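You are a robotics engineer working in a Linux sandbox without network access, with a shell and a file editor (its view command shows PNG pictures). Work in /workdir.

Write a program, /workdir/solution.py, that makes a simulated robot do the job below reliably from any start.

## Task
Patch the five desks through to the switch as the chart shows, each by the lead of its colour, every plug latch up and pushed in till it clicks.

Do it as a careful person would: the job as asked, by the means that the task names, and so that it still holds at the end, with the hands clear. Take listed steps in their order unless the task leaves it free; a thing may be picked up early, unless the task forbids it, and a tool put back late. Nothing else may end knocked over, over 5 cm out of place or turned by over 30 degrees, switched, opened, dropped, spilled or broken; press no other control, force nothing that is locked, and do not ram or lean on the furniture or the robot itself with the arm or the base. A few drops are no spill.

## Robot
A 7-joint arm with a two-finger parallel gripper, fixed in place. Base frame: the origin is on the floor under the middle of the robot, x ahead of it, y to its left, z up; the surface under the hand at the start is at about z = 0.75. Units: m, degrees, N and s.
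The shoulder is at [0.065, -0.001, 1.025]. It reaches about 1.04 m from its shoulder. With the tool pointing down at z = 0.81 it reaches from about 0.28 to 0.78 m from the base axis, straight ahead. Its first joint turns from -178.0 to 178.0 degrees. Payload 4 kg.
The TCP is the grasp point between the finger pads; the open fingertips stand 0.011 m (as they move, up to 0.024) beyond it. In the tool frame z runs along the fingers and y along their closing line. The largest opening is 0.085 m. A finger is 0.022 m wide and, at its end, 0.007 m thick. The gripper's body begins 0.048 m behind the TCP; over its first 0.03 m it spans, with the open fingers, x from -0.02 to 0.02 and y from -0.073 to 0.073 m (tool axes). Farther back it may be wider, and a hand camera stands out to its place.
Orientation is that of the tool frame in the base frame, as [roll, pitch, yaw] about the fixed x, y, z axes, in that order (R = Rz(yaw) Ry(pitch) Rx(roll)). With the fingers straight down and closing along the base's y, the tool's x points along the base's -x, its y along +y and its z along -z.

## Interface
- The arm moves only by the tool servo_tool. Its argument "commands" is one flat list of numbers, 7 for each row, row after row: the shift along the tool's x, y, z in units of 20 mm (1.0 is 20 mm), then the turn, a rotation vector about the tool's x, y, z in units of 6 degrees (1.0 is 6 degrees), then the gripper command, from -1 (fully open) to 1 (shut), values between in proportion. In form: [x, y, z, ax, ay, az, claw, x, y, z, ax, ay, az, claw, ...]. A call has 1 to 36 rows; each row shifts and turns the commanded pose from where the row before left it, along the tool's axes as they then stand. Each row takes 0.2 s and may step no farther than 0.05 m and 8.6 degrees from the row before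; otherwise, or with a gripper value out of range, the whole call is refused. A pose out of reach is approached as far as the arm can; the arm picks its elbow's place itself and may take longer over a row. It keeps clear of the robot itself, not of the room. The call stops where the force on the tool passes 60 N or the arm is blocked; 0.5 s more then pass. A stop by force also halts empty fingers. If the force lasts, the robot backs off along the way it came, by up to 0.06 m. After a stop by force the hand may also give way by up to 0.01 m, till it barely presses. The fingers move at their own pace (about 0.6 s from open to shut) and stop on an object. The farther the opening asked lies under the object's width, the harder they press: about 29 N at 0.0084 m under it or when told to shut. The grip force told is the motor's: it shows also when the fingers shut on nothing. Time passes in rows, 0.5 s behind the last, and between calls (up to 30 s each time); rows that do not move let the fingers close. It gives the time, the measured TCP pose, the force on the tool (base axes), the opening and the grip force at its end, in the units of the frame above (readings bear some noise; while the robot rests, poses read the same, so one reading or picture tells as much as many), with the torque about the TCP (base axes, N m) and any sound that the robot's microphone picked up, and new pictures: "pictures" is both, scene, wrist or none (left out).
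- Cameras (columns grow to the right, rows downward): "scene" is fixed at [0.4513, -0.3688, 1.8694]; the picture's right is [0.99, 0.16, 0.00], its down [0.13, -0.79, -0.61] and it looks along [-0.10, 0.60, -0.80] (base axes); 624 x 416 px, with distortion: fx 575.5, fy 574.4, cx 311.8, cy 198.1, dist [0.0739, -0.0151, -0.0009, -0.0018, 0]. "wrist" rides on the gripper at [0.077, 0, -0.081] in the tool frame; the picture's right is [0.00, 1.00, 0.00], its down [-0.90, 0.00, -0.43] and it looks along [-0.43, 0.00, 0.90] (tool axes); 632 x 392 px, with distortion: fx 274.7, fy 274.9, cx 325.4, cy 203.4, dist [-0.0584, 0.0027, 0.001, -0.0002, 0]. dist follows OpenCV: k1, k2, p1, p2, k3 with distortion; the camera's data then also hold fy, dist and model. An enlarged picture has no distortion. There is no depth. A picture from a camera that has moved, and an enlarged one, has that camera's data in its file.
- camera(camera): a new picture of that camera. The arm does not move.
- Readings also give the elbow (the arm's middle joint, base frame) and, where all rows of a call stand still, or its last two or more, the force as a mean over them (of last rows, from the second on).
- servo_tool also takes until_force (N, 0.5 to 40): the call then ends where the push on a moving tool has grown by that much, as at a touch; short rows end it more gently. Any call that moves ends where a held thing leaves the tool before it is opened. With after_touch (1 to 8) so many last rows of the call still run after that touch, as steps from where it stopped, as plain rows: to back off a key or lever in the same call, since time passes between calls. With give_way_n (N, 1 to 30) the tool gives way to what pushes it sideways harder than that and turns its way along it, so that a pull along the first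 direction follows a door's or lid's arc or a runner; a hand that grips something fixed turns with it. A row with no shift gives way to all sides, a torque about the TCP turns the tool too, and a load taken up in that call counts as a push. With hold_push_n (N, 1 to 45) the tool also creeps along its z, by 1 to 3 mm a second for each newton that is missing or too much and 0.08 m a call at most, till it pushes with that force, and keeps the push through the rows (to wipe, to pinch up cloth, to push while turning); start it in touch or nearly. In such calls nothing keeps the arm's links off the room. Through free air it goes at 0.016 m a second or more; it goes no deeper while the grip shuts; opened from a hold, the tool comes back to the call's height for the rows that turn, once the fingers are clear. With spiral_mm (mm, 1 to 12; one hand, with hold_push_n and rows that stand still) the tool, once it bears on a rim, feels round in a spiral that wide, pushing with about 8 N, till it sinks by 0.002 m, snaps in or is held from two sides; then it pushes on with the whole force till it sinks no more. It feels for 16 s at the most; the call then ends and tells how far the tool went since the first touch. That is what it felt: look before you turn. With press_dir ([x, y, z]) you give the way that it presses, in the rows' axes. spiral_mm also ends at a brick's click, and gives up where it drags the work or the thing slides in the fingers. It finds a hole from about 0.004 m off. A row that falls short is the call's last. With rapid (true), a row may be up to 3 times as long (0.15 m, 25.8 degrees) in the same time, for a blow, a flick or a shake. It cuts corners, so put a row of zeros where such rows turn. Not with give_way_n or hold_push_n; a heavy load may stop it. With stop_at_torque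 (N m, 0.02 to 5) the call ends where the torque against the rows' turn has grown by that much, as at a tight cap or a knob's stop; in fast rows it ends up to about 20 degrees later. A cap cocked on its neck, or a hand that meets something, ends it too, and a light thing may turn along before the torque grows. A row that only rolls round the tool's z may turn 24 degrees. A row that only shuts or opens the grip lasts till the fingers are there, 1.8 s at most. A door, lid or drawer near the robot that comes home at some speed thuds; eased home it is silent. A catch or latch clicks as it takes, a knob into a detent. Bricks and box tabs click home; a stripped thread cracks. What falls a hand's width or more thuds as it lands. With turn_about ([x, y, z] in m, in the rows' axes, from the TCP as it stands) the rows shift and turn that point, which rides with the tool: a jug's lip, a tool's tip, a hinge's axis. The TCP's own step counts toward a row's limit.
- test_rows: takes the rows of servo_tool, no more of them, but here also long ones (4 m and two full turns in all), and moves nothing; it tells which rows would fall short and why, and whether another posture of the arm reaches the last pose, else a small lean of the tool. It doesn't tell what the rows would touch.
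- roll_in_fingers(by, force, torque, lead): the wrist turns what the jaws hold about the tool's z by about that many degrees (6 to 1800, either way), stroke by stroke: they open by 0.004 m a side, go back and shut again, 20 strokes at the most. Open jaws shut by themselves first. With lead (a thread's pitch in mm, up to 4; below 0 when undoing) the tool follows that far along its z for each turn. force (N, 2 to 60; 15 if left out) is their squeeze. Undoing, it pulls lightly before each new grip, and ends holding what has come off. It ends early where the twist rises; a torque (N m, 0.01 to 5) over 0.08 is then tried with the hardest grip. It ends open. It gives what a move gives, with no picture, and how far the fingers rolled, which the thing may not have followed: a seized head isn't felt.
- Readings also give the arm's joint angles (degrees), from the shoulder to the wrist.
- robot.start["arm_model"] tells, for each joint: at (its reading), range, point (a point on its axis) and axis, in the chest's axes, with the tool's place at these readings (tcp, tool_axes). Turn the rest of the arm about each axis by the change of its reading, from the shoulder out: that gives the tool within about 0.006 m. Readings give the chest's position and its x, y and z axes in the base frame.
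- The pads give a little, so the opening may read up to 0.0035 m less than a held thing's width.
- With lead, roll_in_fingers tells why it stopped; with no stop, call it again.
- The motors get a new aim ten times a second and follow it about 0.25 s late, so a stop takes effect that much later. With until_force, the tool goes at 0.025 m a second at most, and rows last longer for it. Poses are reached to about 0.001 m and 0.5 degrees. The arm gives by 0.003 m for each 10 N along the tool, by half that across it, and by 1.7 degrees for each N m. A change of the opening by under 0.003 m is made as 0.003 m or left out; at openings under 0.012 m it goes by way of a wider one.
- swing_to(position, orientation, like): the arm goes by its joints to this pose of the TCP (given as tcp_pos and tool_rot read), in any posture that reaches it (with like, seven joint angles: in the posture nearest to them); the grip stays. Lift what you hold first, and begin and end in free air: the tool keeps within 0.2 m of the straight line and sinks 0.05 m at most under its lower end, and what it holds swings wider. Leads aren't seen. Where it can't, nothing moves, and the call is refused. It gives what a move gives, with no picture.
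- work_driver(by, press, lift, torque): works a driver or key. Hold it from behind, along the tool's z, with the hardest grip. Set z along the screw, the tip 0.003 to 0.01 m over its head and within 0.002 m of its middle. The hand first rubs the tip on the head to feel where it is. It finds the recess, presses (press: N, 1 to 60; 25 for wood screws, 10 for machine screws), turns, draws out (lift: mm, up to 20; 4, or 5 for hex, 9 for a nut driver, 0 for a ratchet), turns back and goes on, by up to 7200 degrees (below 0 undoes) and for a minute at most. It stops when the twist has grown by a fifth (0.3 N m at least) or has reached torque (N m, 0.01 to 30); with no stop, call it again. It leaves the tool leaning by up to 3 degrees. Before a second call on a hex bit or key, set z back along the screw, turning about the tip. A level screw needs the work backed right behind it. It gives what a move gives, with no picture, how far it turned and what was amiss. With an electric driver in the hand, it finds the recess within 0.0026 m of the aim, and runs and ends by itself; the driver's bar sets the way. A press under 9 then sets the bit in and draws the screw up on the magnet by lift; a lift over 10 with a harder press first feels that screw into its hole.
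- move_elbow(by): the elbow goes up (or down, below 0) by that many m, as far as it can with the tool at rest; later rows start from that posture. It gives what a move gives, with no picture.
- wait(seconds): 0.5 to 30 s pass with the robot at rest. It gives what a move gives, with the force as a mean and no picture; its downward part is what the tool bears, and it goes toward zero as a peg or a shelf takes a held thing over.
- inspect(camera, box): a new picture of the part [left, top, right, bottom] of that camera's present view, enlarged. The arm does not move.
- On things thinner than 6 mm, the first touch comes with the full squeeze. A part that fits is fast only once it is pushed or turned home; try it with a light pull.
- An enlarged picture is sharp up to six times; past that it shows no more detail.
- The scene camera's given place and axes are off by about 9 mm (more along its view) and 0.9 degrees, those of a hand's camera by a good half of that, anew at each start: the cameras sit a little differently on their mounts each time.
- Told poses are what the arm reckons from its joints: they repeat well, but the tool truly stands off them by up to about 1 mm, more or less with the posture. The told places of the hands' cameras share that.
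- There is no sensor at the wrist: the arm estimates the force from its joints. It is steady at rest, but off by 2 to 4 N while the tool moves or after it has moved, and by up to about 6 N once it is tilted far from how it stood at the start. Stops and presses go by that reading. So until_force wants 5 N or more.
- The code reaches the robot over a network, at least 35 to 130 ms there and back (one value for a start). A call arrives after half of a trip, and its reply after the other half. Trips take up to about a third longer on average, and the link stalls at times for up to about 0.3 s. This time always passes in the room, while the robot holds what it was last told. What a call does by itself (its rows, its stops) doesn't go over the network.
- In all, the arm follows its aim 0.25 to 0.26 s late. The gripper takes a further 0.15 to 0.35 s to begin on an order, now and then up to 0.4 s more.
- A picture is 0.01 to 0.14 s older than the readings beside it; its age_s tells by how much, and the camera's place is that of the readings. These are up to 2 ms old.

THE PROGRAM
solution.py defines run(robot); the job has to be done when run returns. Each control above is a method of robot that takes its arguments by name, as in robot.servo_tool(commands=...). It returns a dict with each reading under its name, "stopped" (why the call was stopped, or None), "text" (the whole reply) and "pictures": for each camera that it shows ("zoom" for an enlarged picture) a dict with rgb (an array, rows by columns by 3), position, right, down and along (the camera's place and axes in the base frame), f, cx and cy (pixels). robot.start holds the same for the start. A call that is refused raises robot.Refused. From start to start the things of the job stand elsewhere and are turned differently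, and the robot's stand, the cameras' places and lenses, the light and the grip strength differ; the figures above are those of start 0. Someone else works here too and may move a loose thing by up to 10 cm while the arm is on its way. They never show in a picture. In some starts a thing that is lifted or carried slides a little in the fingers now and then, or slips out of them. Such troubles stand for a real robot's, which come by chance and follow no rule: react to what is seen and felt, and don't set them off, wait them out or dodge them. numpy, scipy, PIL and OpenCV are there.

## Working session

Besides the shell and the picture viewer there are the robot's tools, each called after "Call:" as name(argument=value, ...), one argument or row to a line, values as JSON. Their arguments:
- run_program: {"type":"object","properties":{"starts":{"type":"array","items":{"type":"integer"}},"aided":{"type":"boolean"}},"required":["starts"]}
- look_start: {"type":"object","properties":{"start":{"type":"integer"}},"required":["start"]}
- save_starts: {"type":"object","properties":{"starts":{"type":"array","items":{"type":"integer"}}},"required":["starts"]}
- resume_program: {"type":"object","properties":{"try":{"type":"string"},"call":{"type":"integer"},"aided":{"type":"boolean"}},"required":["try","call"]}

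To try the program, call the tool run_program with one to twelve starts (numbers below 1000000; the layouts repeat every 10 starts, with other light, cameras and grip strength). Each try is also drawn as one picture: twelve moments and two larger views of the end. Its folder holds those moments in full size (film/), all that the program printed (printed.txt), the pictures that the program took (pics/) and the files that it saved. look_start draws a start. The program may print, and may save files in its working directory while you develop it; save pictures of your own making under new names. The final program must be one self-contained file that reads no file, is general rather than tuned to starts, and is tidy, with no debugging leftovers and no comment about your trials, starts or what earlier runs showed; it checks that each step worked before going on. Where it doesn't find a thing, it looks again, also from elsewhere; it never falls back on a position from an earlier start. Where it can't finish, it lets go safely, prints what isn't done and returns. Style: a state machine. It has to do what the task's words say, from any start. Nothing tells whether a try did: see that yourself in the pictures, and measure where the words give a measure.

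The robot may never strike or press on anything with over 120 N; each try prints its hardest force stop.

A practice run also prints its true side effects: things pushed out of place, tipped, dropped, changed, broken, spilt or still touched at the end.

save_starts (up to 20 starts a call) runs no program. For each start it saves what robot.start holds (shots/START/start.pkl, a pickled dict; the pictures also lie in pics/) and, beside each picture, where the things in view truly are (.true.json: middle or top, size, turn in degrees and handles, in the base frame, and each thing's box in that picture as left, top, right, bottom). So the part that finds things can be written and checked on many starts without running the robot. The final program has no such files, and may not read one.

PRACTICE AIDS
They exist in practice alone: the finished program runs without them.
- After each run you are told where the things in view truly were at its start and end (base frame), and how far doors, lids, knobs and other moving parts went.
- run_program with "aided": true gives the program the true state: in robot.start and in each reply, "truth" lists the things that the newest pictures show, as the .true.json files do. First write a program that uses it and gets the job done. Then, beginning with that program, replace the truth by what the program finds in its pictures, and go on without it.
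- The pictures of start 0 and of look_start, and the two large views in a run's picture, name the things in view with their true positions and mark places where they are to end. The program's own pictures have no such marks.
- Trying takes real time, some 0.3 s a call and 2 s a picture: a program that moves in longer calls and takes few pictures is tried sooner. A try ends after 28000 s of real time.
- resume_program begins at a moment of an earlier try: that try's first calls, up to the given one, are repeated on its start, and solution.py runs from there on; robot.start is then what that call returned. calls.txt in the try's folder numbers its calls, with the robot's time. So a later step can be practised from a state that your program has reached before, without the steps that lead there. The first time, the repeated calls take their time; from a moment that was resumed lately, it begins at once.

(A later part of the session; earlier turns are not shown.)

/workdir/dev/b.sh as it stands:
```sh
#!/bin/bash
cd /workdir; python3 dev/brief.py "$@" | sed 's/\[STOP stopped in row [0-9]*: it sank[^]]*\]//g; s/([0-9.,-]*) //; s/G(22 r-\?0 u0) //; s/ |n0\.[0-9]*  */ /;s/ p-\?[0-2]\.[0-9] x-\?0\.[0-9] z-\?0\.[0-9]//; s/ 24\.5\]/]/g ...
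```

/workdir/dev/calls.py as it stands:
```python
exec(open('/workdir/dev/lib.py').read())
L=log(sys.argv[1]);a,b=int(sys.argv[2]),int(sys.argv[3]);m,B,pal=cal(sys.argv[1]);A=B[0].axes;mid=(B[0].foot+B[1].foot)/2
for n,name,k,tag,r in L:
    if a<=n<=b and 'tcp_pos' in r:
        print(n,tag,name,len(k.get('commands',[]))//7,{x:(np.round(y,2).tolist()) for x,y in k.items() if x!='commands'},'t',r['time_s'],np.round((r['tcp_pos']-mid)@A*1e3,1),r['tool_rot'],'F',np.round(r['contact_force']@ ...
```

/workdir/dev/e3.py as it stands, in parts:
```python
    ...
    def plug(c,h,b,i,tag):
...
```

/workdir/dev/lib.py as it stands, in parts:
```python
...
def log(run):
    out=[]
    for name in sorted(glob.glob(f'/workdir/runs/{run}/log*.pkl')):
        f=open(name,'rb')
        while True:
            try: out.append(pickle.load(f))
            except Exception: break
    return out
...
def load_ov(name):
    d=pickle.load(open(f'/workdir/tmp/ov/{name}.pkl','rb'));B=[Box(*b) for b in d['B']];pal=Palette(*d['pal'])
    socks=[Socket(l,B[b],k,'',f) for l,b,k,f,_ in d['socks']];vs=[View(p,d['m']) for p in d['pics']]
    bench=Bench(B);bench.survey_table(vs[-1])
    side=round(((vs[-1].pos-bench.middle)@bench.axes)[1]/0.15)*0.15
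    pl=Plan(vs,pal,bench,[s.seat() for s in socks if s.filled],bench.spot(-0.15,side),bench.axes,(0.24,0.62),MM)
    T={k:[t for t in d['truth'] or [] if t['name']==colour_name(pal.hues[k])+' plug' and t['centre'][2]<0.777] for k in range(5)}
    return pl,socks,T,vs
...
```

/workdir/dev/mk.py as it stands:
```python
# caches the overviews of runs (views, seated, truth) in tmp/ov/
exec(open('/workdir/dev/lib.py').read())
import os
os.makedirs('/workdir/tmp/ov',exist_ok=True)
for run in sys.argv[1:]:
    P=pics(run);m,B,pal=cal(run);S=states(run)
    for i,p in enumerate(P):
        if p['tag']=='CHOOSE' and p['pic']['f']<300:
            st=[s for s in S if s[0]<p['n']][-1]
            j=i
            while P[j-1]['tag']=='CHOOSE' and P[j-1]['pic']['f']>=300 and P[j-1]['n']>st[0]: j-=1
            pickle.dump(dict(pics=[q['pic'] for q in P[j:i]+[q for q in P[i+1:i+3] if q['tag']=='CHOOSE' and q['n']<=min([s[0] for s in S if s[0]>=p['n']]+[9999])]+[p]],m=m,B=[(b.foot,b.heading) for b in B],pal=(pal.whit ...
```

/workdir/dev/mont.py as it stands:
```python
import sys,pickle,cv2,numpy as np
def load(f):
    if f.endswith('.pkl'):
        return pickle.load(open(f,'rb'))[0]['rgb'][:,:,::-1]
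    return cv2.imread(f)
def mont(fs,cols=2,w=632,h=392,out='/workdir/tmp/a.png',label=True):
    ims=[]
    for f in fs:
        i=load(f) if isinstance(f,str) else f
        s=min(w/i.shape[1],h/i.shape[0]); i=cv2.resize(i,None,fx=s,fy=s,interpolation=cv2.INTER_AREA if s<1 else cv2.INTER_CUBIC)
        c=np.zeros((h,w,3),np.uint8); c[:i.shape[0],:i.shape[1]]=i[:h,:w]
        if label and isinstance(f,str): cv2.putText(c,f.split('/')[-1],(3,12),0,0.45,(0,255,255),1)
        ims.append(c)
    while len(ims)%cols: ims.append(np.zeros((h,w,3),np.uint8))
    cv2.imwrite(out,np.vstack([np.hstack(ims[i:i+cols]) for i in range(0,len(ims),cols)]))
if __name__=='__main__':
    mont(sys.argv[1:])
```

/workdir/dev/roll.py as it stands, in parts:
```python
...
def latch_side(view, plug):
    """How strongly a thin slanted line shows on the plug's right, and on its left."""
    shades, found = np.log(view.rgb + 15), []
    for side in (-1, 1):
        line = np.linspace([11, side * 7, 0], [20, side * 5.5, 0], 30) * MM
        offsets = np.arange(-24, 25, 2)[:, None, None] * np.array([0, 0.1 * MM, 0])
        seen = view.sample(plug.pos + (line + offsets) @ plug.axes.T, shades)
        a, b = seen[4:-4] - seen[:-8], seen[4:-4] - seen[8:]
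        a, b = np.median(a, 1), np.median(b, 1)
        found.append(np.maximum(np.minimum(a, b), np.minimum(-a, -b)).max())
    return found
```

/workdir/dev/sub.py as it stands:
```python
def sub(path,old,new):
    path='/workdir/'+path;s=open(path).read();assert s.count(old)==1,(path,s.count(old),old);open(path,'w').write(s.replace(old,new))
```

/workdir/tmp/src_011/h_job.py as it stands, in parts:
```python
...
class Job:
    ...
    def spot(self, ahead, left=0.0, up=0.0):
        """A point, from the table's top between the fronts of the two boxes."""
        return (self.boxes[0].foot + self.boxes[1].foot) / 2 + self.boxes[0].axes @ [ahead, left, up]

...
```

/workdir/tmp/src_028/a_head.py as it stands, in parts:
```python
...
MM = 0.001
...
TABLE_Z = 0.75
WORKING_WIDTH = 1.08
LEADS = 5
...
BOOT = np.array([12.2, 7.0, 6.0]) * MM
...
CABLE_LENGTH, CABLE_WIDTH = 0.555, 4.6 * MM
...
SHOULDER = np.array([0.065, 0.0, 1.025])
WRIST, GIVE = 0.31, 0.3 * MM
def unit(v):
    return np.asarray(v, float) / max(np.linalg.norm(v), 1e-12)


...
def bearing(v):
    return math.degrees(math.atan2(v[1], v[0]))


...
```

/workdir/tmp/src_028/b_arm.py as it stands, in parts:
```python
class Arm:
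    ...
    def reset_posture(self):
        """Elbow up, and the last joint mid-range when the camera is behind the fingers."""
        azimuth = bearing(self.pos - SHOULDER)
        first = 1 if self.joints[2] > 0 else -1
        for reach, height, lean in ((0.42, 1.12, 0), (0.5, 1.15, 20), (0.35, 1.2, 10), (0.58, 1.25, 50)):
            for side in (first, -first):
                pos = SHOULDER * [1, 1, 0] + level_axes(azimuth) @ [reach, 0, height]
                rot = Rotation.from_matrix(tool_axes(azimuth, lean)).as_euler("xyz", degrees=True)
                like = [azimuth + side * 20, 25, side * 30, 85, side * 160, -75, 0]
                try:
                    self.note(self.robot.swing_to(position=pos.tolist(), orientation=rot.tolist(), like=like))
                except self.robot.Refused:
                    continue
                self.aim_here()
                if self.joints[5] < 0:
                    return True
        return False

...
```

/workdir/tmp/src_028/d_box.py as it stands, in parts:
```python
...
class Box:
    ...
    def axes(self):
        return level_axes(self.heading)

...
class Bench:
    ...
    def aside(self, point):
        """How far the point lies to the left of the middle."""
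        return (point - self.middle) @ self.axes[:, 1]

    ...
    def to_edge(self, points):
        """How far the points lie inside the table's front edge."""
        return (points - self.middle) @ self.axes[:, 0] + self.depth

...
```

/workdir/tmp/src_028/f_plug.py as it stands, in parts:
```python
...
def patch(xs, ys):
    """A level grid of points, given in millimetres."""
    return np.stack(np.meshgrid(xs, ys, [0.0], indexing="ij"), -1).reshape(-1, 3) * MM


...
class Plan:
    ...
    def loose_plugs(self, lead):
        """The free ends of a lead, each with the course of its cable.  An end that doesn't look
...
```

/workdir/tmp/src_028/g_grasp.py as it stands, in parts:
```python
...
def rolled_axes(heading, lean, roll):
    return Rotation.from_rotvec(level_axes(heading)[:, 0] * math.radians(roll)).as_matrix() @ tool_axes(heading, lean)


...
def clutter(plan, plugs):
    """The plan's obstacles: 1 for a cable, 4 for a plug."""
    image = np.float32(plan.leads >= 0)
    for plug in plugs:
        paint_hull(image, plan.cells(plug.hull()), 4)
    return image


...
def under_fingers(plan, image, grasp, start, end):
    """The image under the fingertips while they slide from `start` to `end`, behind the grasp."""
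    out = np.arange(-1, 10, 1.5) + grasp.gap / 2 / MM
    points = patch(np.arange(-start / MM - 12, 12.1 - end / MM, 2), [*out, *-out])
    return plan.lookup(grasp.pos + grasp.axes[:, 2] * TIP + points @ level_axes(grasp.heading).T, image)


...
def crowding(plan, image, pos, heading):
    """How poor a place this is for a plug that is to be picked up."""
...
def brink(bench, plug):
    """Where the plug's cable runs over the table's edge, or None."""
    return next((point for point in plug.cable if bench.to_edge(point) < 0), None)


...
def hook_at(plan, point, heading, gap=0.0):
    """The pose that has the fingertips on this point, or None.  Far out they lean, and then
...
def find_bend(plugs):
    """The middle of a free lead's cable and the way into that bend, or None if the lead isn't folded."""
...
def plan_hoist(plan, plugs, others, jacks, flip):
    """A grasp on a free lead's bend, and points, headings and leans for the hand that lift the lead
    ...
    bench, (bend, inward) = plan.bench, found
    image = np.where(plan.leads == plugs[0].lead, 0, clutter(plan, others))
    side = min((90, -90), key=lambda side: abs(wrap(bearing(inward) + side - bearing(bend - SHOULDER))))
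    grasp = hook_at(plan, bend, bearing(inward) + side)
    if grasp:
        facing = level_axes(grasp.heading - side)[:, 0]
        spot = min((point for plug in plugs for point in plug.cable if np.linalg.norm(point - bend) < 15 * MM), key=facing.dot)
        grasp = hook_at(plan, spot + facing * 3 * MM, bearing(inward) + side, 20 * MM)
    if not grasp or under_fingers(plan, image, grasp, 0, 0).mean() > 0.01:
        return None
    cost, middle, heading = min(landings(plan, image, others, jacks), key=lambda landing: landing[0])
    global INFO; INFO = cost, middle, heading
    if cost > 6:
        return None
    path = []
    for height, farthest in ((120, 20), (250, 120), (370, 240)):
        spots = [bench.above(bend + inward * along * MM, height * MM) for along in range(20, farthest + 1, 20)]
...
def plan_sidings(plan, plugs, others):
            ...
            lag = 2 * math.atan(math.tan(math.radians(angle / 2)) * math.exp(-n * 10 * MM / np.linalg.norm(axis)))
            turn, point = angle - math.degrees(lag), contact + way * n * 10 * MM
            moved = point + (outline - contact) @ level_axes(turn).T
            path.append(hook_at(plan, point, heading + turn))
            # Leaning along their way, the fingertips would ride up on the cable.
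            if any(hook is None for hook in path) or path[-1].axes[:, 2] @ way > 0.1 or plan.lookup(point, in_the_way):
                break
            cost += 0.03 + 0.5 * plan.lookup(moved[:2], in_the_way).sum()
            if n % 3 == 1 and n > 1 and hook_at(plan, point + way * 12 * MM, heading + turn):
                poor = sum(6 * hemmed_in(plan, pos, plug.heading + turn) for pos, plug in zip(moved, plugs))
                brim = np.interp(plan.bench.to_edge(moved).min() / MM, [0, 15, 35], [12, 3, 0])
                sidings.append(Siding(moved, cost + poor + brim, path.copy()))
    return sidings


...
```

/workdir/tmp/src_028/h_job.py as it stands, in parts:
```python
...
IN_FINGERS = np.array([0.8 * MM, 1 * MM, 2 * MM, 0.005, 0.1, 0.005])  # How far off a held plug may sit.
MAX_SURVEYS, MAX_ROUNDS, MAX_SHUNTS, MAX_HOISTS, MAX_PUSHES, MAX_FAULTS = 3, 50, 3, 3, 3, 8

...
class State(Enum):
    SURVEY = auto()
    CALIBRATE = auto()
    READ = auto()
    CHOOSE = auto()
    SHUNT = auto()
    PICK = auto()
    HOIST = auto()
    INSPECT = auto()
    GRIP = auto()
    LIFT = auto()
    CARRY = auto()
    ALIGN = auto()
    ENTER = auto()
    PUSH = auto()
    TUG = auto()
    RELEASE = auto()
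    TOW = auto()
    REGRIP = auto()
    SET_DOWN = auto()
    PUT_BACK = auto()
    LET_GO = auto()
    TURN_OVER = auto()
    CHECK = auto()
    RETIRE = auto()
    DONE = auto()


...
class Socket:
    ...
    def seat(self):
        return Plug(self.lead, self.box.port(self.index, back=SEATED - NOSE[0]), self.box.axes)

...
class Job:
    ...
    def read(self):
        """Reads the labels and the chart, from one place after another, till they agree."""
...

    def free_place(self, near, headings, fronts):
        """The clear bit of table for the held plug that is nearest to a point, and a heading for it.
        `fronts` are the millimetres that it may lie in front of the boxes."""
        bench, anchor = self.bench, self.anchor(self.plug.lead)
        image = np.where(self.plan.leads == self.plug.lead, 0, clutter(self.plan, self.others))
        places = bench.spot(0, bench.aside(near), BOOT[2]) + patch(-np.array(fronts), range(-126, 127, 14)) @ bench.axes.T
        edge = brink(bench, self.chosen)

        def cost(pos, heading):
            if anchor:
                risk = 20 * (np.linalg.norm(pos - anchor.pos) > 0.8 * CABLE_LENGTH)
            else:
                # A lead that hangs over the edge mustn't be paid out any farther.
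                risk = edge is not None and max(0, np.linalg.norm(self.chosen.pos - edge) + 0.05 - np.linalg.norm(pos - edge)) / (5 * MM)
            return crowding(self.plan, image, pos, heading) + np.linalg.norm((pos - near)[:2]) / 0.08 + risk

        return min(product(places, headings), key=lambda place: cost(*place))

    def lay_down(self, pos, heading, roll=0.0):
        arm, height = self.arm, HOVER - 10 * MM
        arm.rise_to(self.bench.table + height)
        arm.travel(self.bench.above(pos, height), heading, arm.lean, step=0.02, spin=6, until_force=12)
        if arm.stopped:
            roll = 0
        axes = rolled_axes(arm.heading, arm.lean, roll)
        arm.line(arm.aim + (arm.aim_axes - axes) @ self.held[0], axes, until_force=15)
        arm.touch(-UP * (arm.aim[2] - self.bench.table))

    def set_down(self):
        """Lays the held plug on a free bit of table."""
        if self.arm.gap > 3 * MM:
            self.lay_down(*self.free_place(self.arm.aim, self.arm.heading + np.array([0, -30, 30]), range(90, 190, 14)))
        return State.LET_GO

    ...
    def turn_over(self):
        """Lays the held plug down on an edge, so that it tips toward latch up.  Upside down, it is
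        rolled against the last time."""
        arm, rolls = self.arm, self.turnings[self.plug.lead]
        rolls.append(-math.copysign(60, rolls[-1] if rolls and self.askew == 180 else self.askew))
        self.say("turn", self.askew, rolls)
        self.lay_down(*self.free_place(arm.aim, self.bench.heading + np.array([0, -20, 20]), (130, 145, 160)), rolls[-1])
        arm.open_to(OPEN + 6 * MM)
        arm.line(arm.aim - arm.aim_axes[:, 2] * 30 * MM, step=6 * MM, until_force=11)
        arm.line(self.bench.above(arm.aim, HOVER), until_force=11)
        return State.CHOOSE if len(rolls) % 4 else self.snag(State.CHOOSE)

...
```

```bash
cd /workdir && cat > tmp/e.py <<'E'
exec(open('dev/sub.py').read())
sub('src/h_job.py','''    TUG = auto()
    RELEASE = auto()
''','''    RELEASE = auto()
    TUG = auto()
''')
E
python3 tmp/e.py; sed -i "s/python3 dev\/brief.py \"\$@\" | sed '/python3 dev\/brief.py \"\$@\" | sed 's\/ >RELEAS\/\/g; /" dev/b.sh
rm tmp/ov/02[0-6]*; python3 dev/mk.py $(ls runs | grep ^028); cat > dev/t38.py <<'E'
exec(open('/workdir/dev/lib.py').read())
import re,os
for run in [os.path.basename(r) for a in sys.argv[1:] for r in sorted(glob.glob(f'/workdir/runs/{a}*'))]:
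  t=open(f'/workdir/runs/{run}/notes.txt').read()
  for mm in list(re.finditer(r'\[(\d+)\] hoist \d+ False\n.* P(\d)\(',t))[:4]:
    n,l=int(mm[1]),int(mm[2]);name=[x for x in sorted(os.listdir('/workdir/tmp/ov')) if x.startswith(run) and int(x[-7:-4])<=n][-1][:-4]
    pl,socks,T,vs=load_ov(name);b=pl.bench
    L=lambda p:'(%4.0f,%4.0f)'%tuple(((p-b.middle)@b.axes)[:2]/MM)
    ps=pl.loose_plugs(l);oth=[q for k in {s.lead for s in socks if not s.filled}-{l} for q in pl.loose_plugs(k)];f=find_bend(ps)
    if not f or b.to_edge(f[0])<0: continue
    INFO=None;h=plan_hoist(pl,ps,oth,[s.seat().pos for s in socks if s.lead==l],n>300)
    print(run[-3:],n,l,L(f[0]),'hook',[bool(hook_at(pl,f[0],bearing(f[1])+s)) for s in(90,-90)],INFO and round(float(INFO[0]),1),bool(h))
E
python3 dev/t38.py 028; grep "SHORT\|blocked" runs/028_start16[57]/notes.txt runs/028_start175/notes.txt | sed 's/.*start//; s/notes.txt: *//; s/(1 is at the shoulder)//' | cut -c1-130 | grep -v "row 1'" | sed -n '1,6p;12,22p'; python3 dev/calls.py 028_start167 298 302 | sed 's/T \[[^]]*\]//; s/HOIST servo_tool//' | cut -c1-190
```

```text
161 284 1 (-176, -44) hook [True, False] None False
164 354 1 (-160, -63) hook [True, False] None False
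165 334 0 (-168, -22) hook [True, False] None False
165 358 0 (-315, -82) hook [False, False] None False
166 379 1 (-149, -64) hook [True, False] None False
168 211 0 (-206,-539) hook [False, True] 0.9 True
168 316 1 (-149, -64) hook [True, False] None False
168 340 1 (-296,-112) hook [True, True] None False
169 320 0 (-173,-540) hook [False, False] None False
175 334 0 (-147, -23) hook [True, False] None False
165/[369] SHORT ['row 12 (row 12: joint 5, 6 at its end ; short by 0.003 m and 5.0 deg']
165/[370] STOP stopped in row 15: the arm was blocked; the commanded pose is now the measured one
165/[372] SHORT ['row 2 (row 2: joint 5, 6 at its end ; short by 0.007 m and 0.0 degre']
165/[417] SHORT ['row 11 (row 11: joint 5, 6 at its end ; short by 0.003 m and 5.0 deg']
165/[418] STOP stopped in row 19: the arm was blocked (hand on something outside); the commanded pose is now the measured one
165/[420] SHORT ['row 2 (row 2: joint 6 at its end ; short by 0.006 m and 0.0 degrees)']
165/[598] STOP stopped in row 21: the arm was blocked (hand on something outside); the commanded pose is now the measured one
165/[600] SHORT ['row 2 (row 2: joint 6 at its end ; short by 0.006 m and 0.0 degrees)']
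165/[601] SHORT ['row 3 (row 3: joint 5, 6 at its end ; short by 0.013 m and 0.0 degre']
165/[644] STOP stopped in row 12: the arm was blocked (hand on something outside); the commanded pose is now the measured one
165/[646] SHORT ['row 2 (row 2: joint 5, 6 at its end ; short by 0.008 m and 0.0 degre']
167/[7] SHORT ['row 11 (row 11: joint 4 at its end ; short by 0.004 m and 3.0 degree']
167/[9] SHORT ['row 13 (row 13: joint 4 at its end ; short by 0.003 m and 7.0 degree']
167/[19] SHORT ["row 5 (row 5: the arm would meet the robot's body; short by 0.006 m and 2.0 degrees)"]
167/[25] SHORT ["row 5 (row 5: the arm would meet the robot's body; short by 0.009 m and 2.0 degrees)"]
167/[32] SHORT ["row 12 (row 12: the arm would meet the robot's body; short by 0.012 m and 1.0 degrees)"]
167/[34] SHORT ["row 1 (row 1: the arm would meet the robot's body; short by 0.011 m and 0.0 degrees)"]
299  20 {} t 786.0 [-206.1  334.9  131.8] [-179.8, 14.7, -132.1] F [ 0.6 -0.4 -0.7]  gap 0.0219 0.1 q [111.0, 49.7, 20.6, 63.9, 175.2, -59.0, -48.7]  
301  1 {} t 787.5 [-206.3  334.6  132.1] [-179.9, 14.7, -132.1] F [ 0.6 -0.9 -0.5]  gap 0.0189 0.1 q [111.0, 49.5, 20.6, 64.2, 175.1, -58.8, -48.5]  
302  4 {} t 788.2 [-205.8  336.9  130.7] [-179.9, 14.7, -132.1] F [ 0.6 -1.2 -1.1]  gap 0.0189 0.1 q [111.0, 49.9, 20.6, 63.6, 175.1, -59.0, -48.6]  
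```

```bash
cd /workdir && grep "\[299\]\|\[302\]" runs/028_start167/notes.txt | cut -c1-170; python3 - <<'E'
exec(open('/workdir/dev/lib.py').read())
for run in ('028_start167','027_start147','028_start165','028_start163','028_start161'):
    L=log(run);print(run)
    for n,name,k,tag,rep in L:
        if 'joint angles' in rep and (name in('swing_to',) or n in(19,25,32)): print('  ',n,name,tag,np.round(rep['joint angles']).astype(int).tolist(),np.round(rep['elbow'],2), k.get('like') and np.round(k['like']).tolist())
d=pickle.load(open('/workdir/shots/0/start.pkl','rb'));print([j['range'] for j in d['arm_model']['joints']] if 'joints' in d['arm_model'] else d['arm_model'].keys())
E
python3 dev/calls.py 028_start165 416 420 | sed 's/T \[[^]]*\]//; s/servo_tool//' | cut -c1-190
```

```text
   [299] SHORT ["row 16 (row 16: the arm would meet the robot's body; short by 0.016 m and 1.0 degrees)"]
   [302] SHORT ["row 1 (row 1: the arm would meet the robot's body; short by 0.022 m and 1.0 degrees)"]
    [302] touched 0.1040 shut 0.0189 0.0047
    [302] HOIST -> CHOOSE
028_start167
   2 swing_to SURVEY [67, 16, 28, 76, 173, -90, 7] [0.11 0.1  1.43] [68.0, 25.0, 30.0, 85.0, 160.0, -75.0, 0.0]
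   19 servo_tool READ [94, 18, 37, 80, 175, -61, -14] [0.06 0.14 1.42] None
   25 servo_tool READ [108, 82, 138, 106, 82, -104, 40] [-0.05  0.4   1.08] None
   32 servo_tool SHUNT [109, 61, 17, 43, 176, -72, -62] [-0.06  0.35  1.23] None
027_start147
   2 swing_to SURVEY [55, 19, -41, 75, -168, -91, -11] [0.14 0.1  1.42] [63.0, 25.0, -30.0, 85.0, -160.0, -75.0, 0.0]
   19 servo_tool CALIBRATE [25, 57, -70, 47, -130, -95, 35] [0.38 0.14 1.26] None
   25 servo_tool CHOOSE [40, 39, -59, 56, -151, -104, -42] [0.27 0.16 1.35] None
   32 servo_tool SHUNT [94, 69, -40, 41, -129, -76, -83] [0.04 0.39 1.18] None
028_start165
   2 swing_to SURVEY [38, 20, -46, 74, -166, -91, -12] [0.18 0.08 1.42] [49.0, 25.0, -30.0, 85.0, -160.0, -75.0, 0.0]
   19 servo_tool CALIBRATE [-57, 38, -72, 110, -115, -39, -47] [ 0.19 -0.22  1.36] None
   32 servo_tool SHUNT [40, 59, -29, 53, -154, -74, -61] [0.34 0.22 1.25] None
028_start163
   2 swing_to SURVEY [35, 17, -30, 75, -172, -90, -7] [0.16 0.07 1.43] [37.0, 25.0, -30.0, 85.0, -160.0, -75.0, 0.0]
   19 servo_tool READ [3, 8, -63, 103, -149, -38, -36] [ 0.11 -0.01  1.44] None
   25 servo_tool SHUNT [66, 56, -45, 69, -142, -70, -67] [0.21 0.31 1.26] None
   32 servo_tool SHUNT [76, 64, -43, 55, -140, -73, -68] [0.16 0.36 1.21] None
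028_start161
   2 swing_to SURVEY [64, 18, -35, 75, -170, -90, -9] [0.12 0.11 1.43] [69.0, 25.0, -30.0, 85.0, -160.0, -75.0, 0.0]
   19 servo_tool CALIBRATE [30, 66, -57, 7, -130, -108, 67] [0.4  0.18 1.2 ] None
   25 servo_tool CHOOSE [27, 40, -53, 51, -151, -106, -22] [0.3  0.12 1.35] None
   32 servo_tool SHUNT [58, 55, -41, 77, -142, -62, -73] [0.25 0.29 1.27] None
dict_keys(['at', 'range', 'point', 'axis', 'slides', 'tcp', 'tool_axes'])
416 TURN_OVER  7 {'until_force': 12} t 1071.1 [-130.3 -393.5   90.3] [179.7, 0.2, -179.9] F [-0.  -0.3 -0.3]  gap 0.0141 26.8 q [-55.3, 54.0, -45.1, 75.8, -141.4, -65.6, 6.8]  
417 TURN_OVER  13 {'until_force': 15} t 1074.2 [-131.3 -405.1   81.2] [130.2, 0.2, 179.9] F [ 0.9  1.2 -3.6]  gap 0.0141 26.2 q [-53.5, 86.2, -45.4, 13.1, -172.9, -117.7, 36.1]  
418 TURN_OVER  21 {'until_force': 6.0} t 1078.5 [-126.1 -409.8   31.9] [131.4, 1.3, -180.0] F [-0.3  1.7 -3.8]  gap 0.0141 26.8 q [-52.5, 91.8, -59.1, 9.1, -157.5, -116.0, 38.4]  stopped in 
419 TURN_OVER  1 {} t 1079.7 [-126.1 -409.9   32.9] [131.2, 1.0, -180.0] F [ 0.3  0.8 -3.1]  gap 0.0282 0.0 q [-51.6, 92.4, -59.0, 6.5, -157.5, -117.7, 38.9]  
420 TURN_OVER  7 {'until_force': 11} t 1080.7 [-127.4 -412.4   34.1] [131.2, 1.1, 180.0] F [ 0.9  2.2 -3.7]  gap 0.0282 0.1 q [-51.2, 92.1, -48.5, 5.2, -167.5, -118.5, 40.0]  
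```

View /workdir/runs/028_start167/film.png

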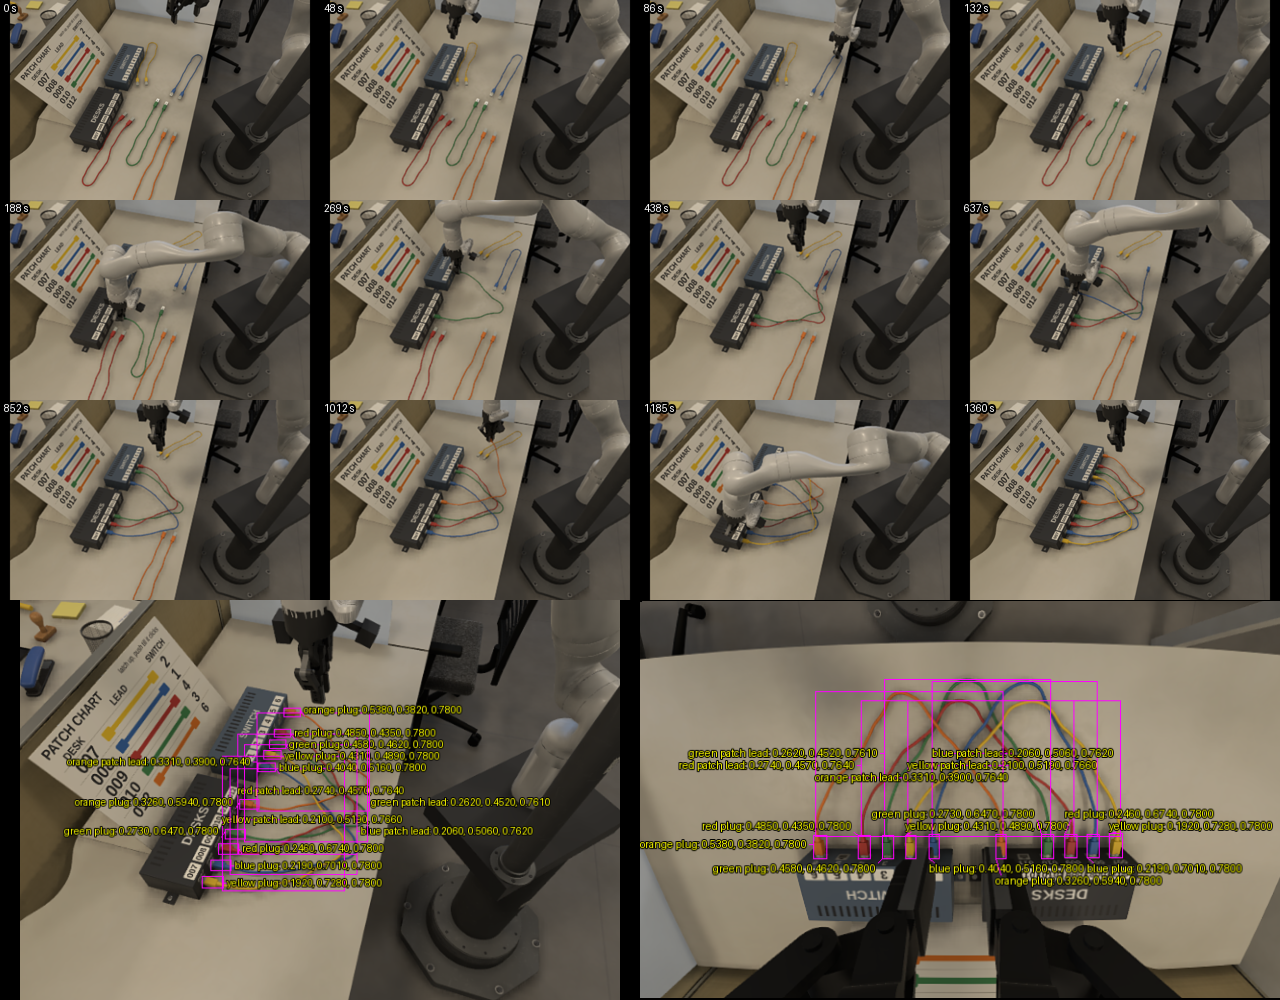

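```bash
cd /workdir && cat > tmp/e.py <<'E'
exec(open('dev/sub.py').read())
sub('src/b_arm.py','''        first = 1 if self.joints[2] > 0 else -1
''','')
sub('src/b_arm.py','for side in (first, -first):','for side in (-1, 1):')
sub('src/b_arm.py','"""Elbow up, and the last joint','"""Elbow up and away from the mast, and the last joint')
sub('src/a_head.py','WORKING_WIDTH = 1.08','WORKING_WIDTH = 1.1')
sub('src/g_grasp.py','hook_at(plan, point + way * 12 * MM, heading + turn)','hook_at(plan, point + way * 20 * MM, heading + turn)')
sub('src/g_grasp.py','if not grasp or under_fingers(plan, image, grasp, 0, 0).mean() > 0.01:','if not grasp or under_fingers(plan, image, grasp, 0, 0).mean() > (0.6 if flip else 0.01):')
s=open('src/h_job.py').read()
a=s.index("    def free_place(");b=s.index("    def lay_down(")
s=s[:a]+'''    def free_place(self, heading, fronts, roll=0.0):
        """A clear bit of table near the hand and a heading near this one, to lay the held plug down with
        that roll.  `fronts` are the millimetres that it may lie in front of the boxes."""
        bench, near, anchor = self.bench, self.arm.aim, self.anchor(self.plug.lead)
        image = np.where(self.plan.leads == self.plug.lead, 0, clutter(self.plan, self.others))
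        places = bench.spot(0, bench.aside(near), BOOT[2]) + patch(-np.array(fronts), range(-126, 127, 14)) @ bench.axes.T
        edge = brink(bench, self.chosen)

        def cost(pos, turned):
            if anchor:
                risk = 20 * (np.linalg.norm(pos - anchor.pos) > 0.8 * CABLE_LENGTH)
            else:
                # A lead that hangs over the edge mustn't be paid out any farther.
                risk = edge is not None and max(0, np.linalg.norm(self.chosen.pos - edge) + 0.05 - np.linalg.norm(pos - edge)) / (5 * MM)
            wrist = -WRIST * rolled_axes(turned, 0, roll)[:, 2]
            strain = max(0, wrist @ bench.axes[:, 0] - 0.1, wrist[:2] @ unit((pos - SHOULDER)[:2]) - 0.13, 0.3 - np.linalg.norm(pos + wrist - SHOULDER))
            return (crowding(self.plan, image, pos, turned) + np.linalg.norm((pos - near)[:2]) / 0.08 + abs(turned - heading) / 50
                    + risk + strain / (5 * MM))

        return min(product(places, heading + np.arange(-80, 81, 20)), key=lambda place: cost(*place))

'''+s[b:]
open('src/h_job.py','w').write(s)
sub('src/h_job.py','self.free_place(self.arm.aim, self.arm.heading + np.array([0, -30, 30]), range(90, 190, 14))','self.free_place(self.arm.heading, range(90, 190, 14))')
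sub('src/h_job.py','self.free_place(arm.aim, self.bench.heading + np.array([0, -20, 20]), (130, 145, 160)), rolls[-1])','self.free_place(arm.heading, (130, 145, 160), rolls[-1]), rolls[-1])')
sub('src/h_job.py','= 3, 50, 3, 3, 3, 8','= 3, 50, 3, 4, 3, 8')
E
python3 tmp/e.py; sed -n '/^\[80\]/,/^\[118\]/p' runs/028_start161/notes.txt | cut -c1-150 | grep -v "order\|pinned\|detour" | sed 's/; the commanded.*//' | tail -n +7; cat dev/t29.py
```

```text
    [91] align P2(0.3614,0.5783,0.7782 y44.9 p-0.5 r-0.2 s0.61) [-0.1  0.2 -1.4] True [ 0.   0.5 -0.2] 0.0000
        truth-est [-0.9 -0.6  0.8] yaw 0.0 tilt 90 q [  45   64  -46   61 -134  -67  -43]
    [93] met 0.0003
    [94] spiral -0.0007
    [95] ENTER -> ALIGN
    [96] align P2(0.3710,0.5735,0.7894 y45.0 p2.1 r-1.1 s0.62) [ 0.3254 -0.139   0.2401] True False 0.0000
        truth-est [-0.8 -1.1  0.7] yaw 0.2 tilt 88 q [  45   64  -46   59 -134  -70  -42]
    [98] met -0.0002
    [99] spiral -0.0002
    [100] ENTER -> ALIGN
    [101] align P2(0.3674,0.5746,0.7802 y44.8 p-0.5 r-0.5 s0.63) [ 0.0747 -0.0915 -0.6745] True [ 0.  -0.6  0.1] 0.0000
        truth-est [-1.  -0.8  0.8] yaw 0.1 tilt 90 q [  44   63  -46   64 -132  -65  -45]
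    [103] met -0.0002
   [104] STOP stopped in row 10: it sank and bears again, or is held from two sides
    [104] spiral 0.0060
    [106] pressed 17 0.0080 [-17.4  -3.2   6.5] 
    [107] pressed 24 0.0125 [-15.6  -2.2   4.2] snap
    [109] home 0.0142 [-8.7 -0.8  1.8]
    [109] PUSH -> RELEASE
    [114] seat P2(0.3841,0.6017,0.7799 y45.2 p-0.0 r-0.0 s0.51) [-0.0881  0.7834 -0.0063] 0.0020
[118] t=248 INSPECT red lead in 4 P2(0.4157,0.4753,0.7559 y-40.0 p0.0 r0.0 s0.94)
# ALIGN pictures with the colour mask: RUN:n,n
exec(open('/workdir/dev/lib.py').read())
ims=[]
for a in sys.argv[1:]:
    run,ks=a.split(':');P=pics(run);m,B,pal=cal(run);sel=[p for p in P if p['tag'] in('ALIGN','RELEASE')]
    for k in ks.split(','):
        p=min([p for p in sel if p['n']>=int(k)],key=lambda p:p['n']);v=View(p['pic'],m);im=bgr(p['pic']['rgb']*1.3);ld=pal.classify(v)
        im2=im.copy()//2
        for j in range(5): im2[ld==j]=COL[j]
        ims+=[tagged(im,f"{run[-2:]}:{p['n']}"),im2]
mont(ims,4,400,300)
```

```bash
cd /workdir && wc -l src/*.py && cat build.sh && ls runs | tail -5 && ls dev
```

```text
    84 src/a_head.py
   134 src/b_arm.py
    78 src/c_cam.py
   186 src/d_box.py
   115 src/e_read.py
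   348 src/f_plug.py
   383 src/g_grasp.py
   789 src/h_job.py
  2117 total
#!/bin/bash
# usage: build.sh [extra dev files]
cd /workdir
python3 - "$@" <<'P'
import sys,glob
parts=[open(f).read().strip('\n') for f in sorted(glob.glob('src/*.py'))+sys.argv[1:]]
open('solution.py','w').write('\n\n\n'.join(parts)+'\n')
compile(open('solution.py').read(),'solution.py','exec')
P
028_start167
028_start168
028_start169
028_start172
028_start175
al.py
al2.py
b.sh
ba0.py
ba1.py
base.py
brief.py
c9.py
c9b.py
c9c.py
calls.py
col.py
e1.py
e2.py
e3.py
e4.py
e5.py
e6.py
e7.py
e8.py
en.py
ev.py
fit1.py
hook.py
lay.py
lib.py
m1.py
mk.py
mont.py
ov.py
ov2.py
q.py
replay.py
roll.py
sub.py
t1.py
t10.py
t11.py
t12.py
t13.py
t14.py
t15.py
t16.py
t17.py
t18.py
t19.py
t2.py
t20.py
t21.py
t22.py
t23.py
t24.py
t25.py
t26.py
t27.py
t28.py
t29.py
t3.py
t30.py
t31.py
t32.py
t33.py
t34.py
t35.py
t36.py
t37.py
t38.py
t4.py
t5.py
t6.py
t7.py
t8.py
t9.py
tr.py
trace.py
x1.py
x2.py
x3.py
x4.py
x5.py
x6.py
x7.py
x8.py
```

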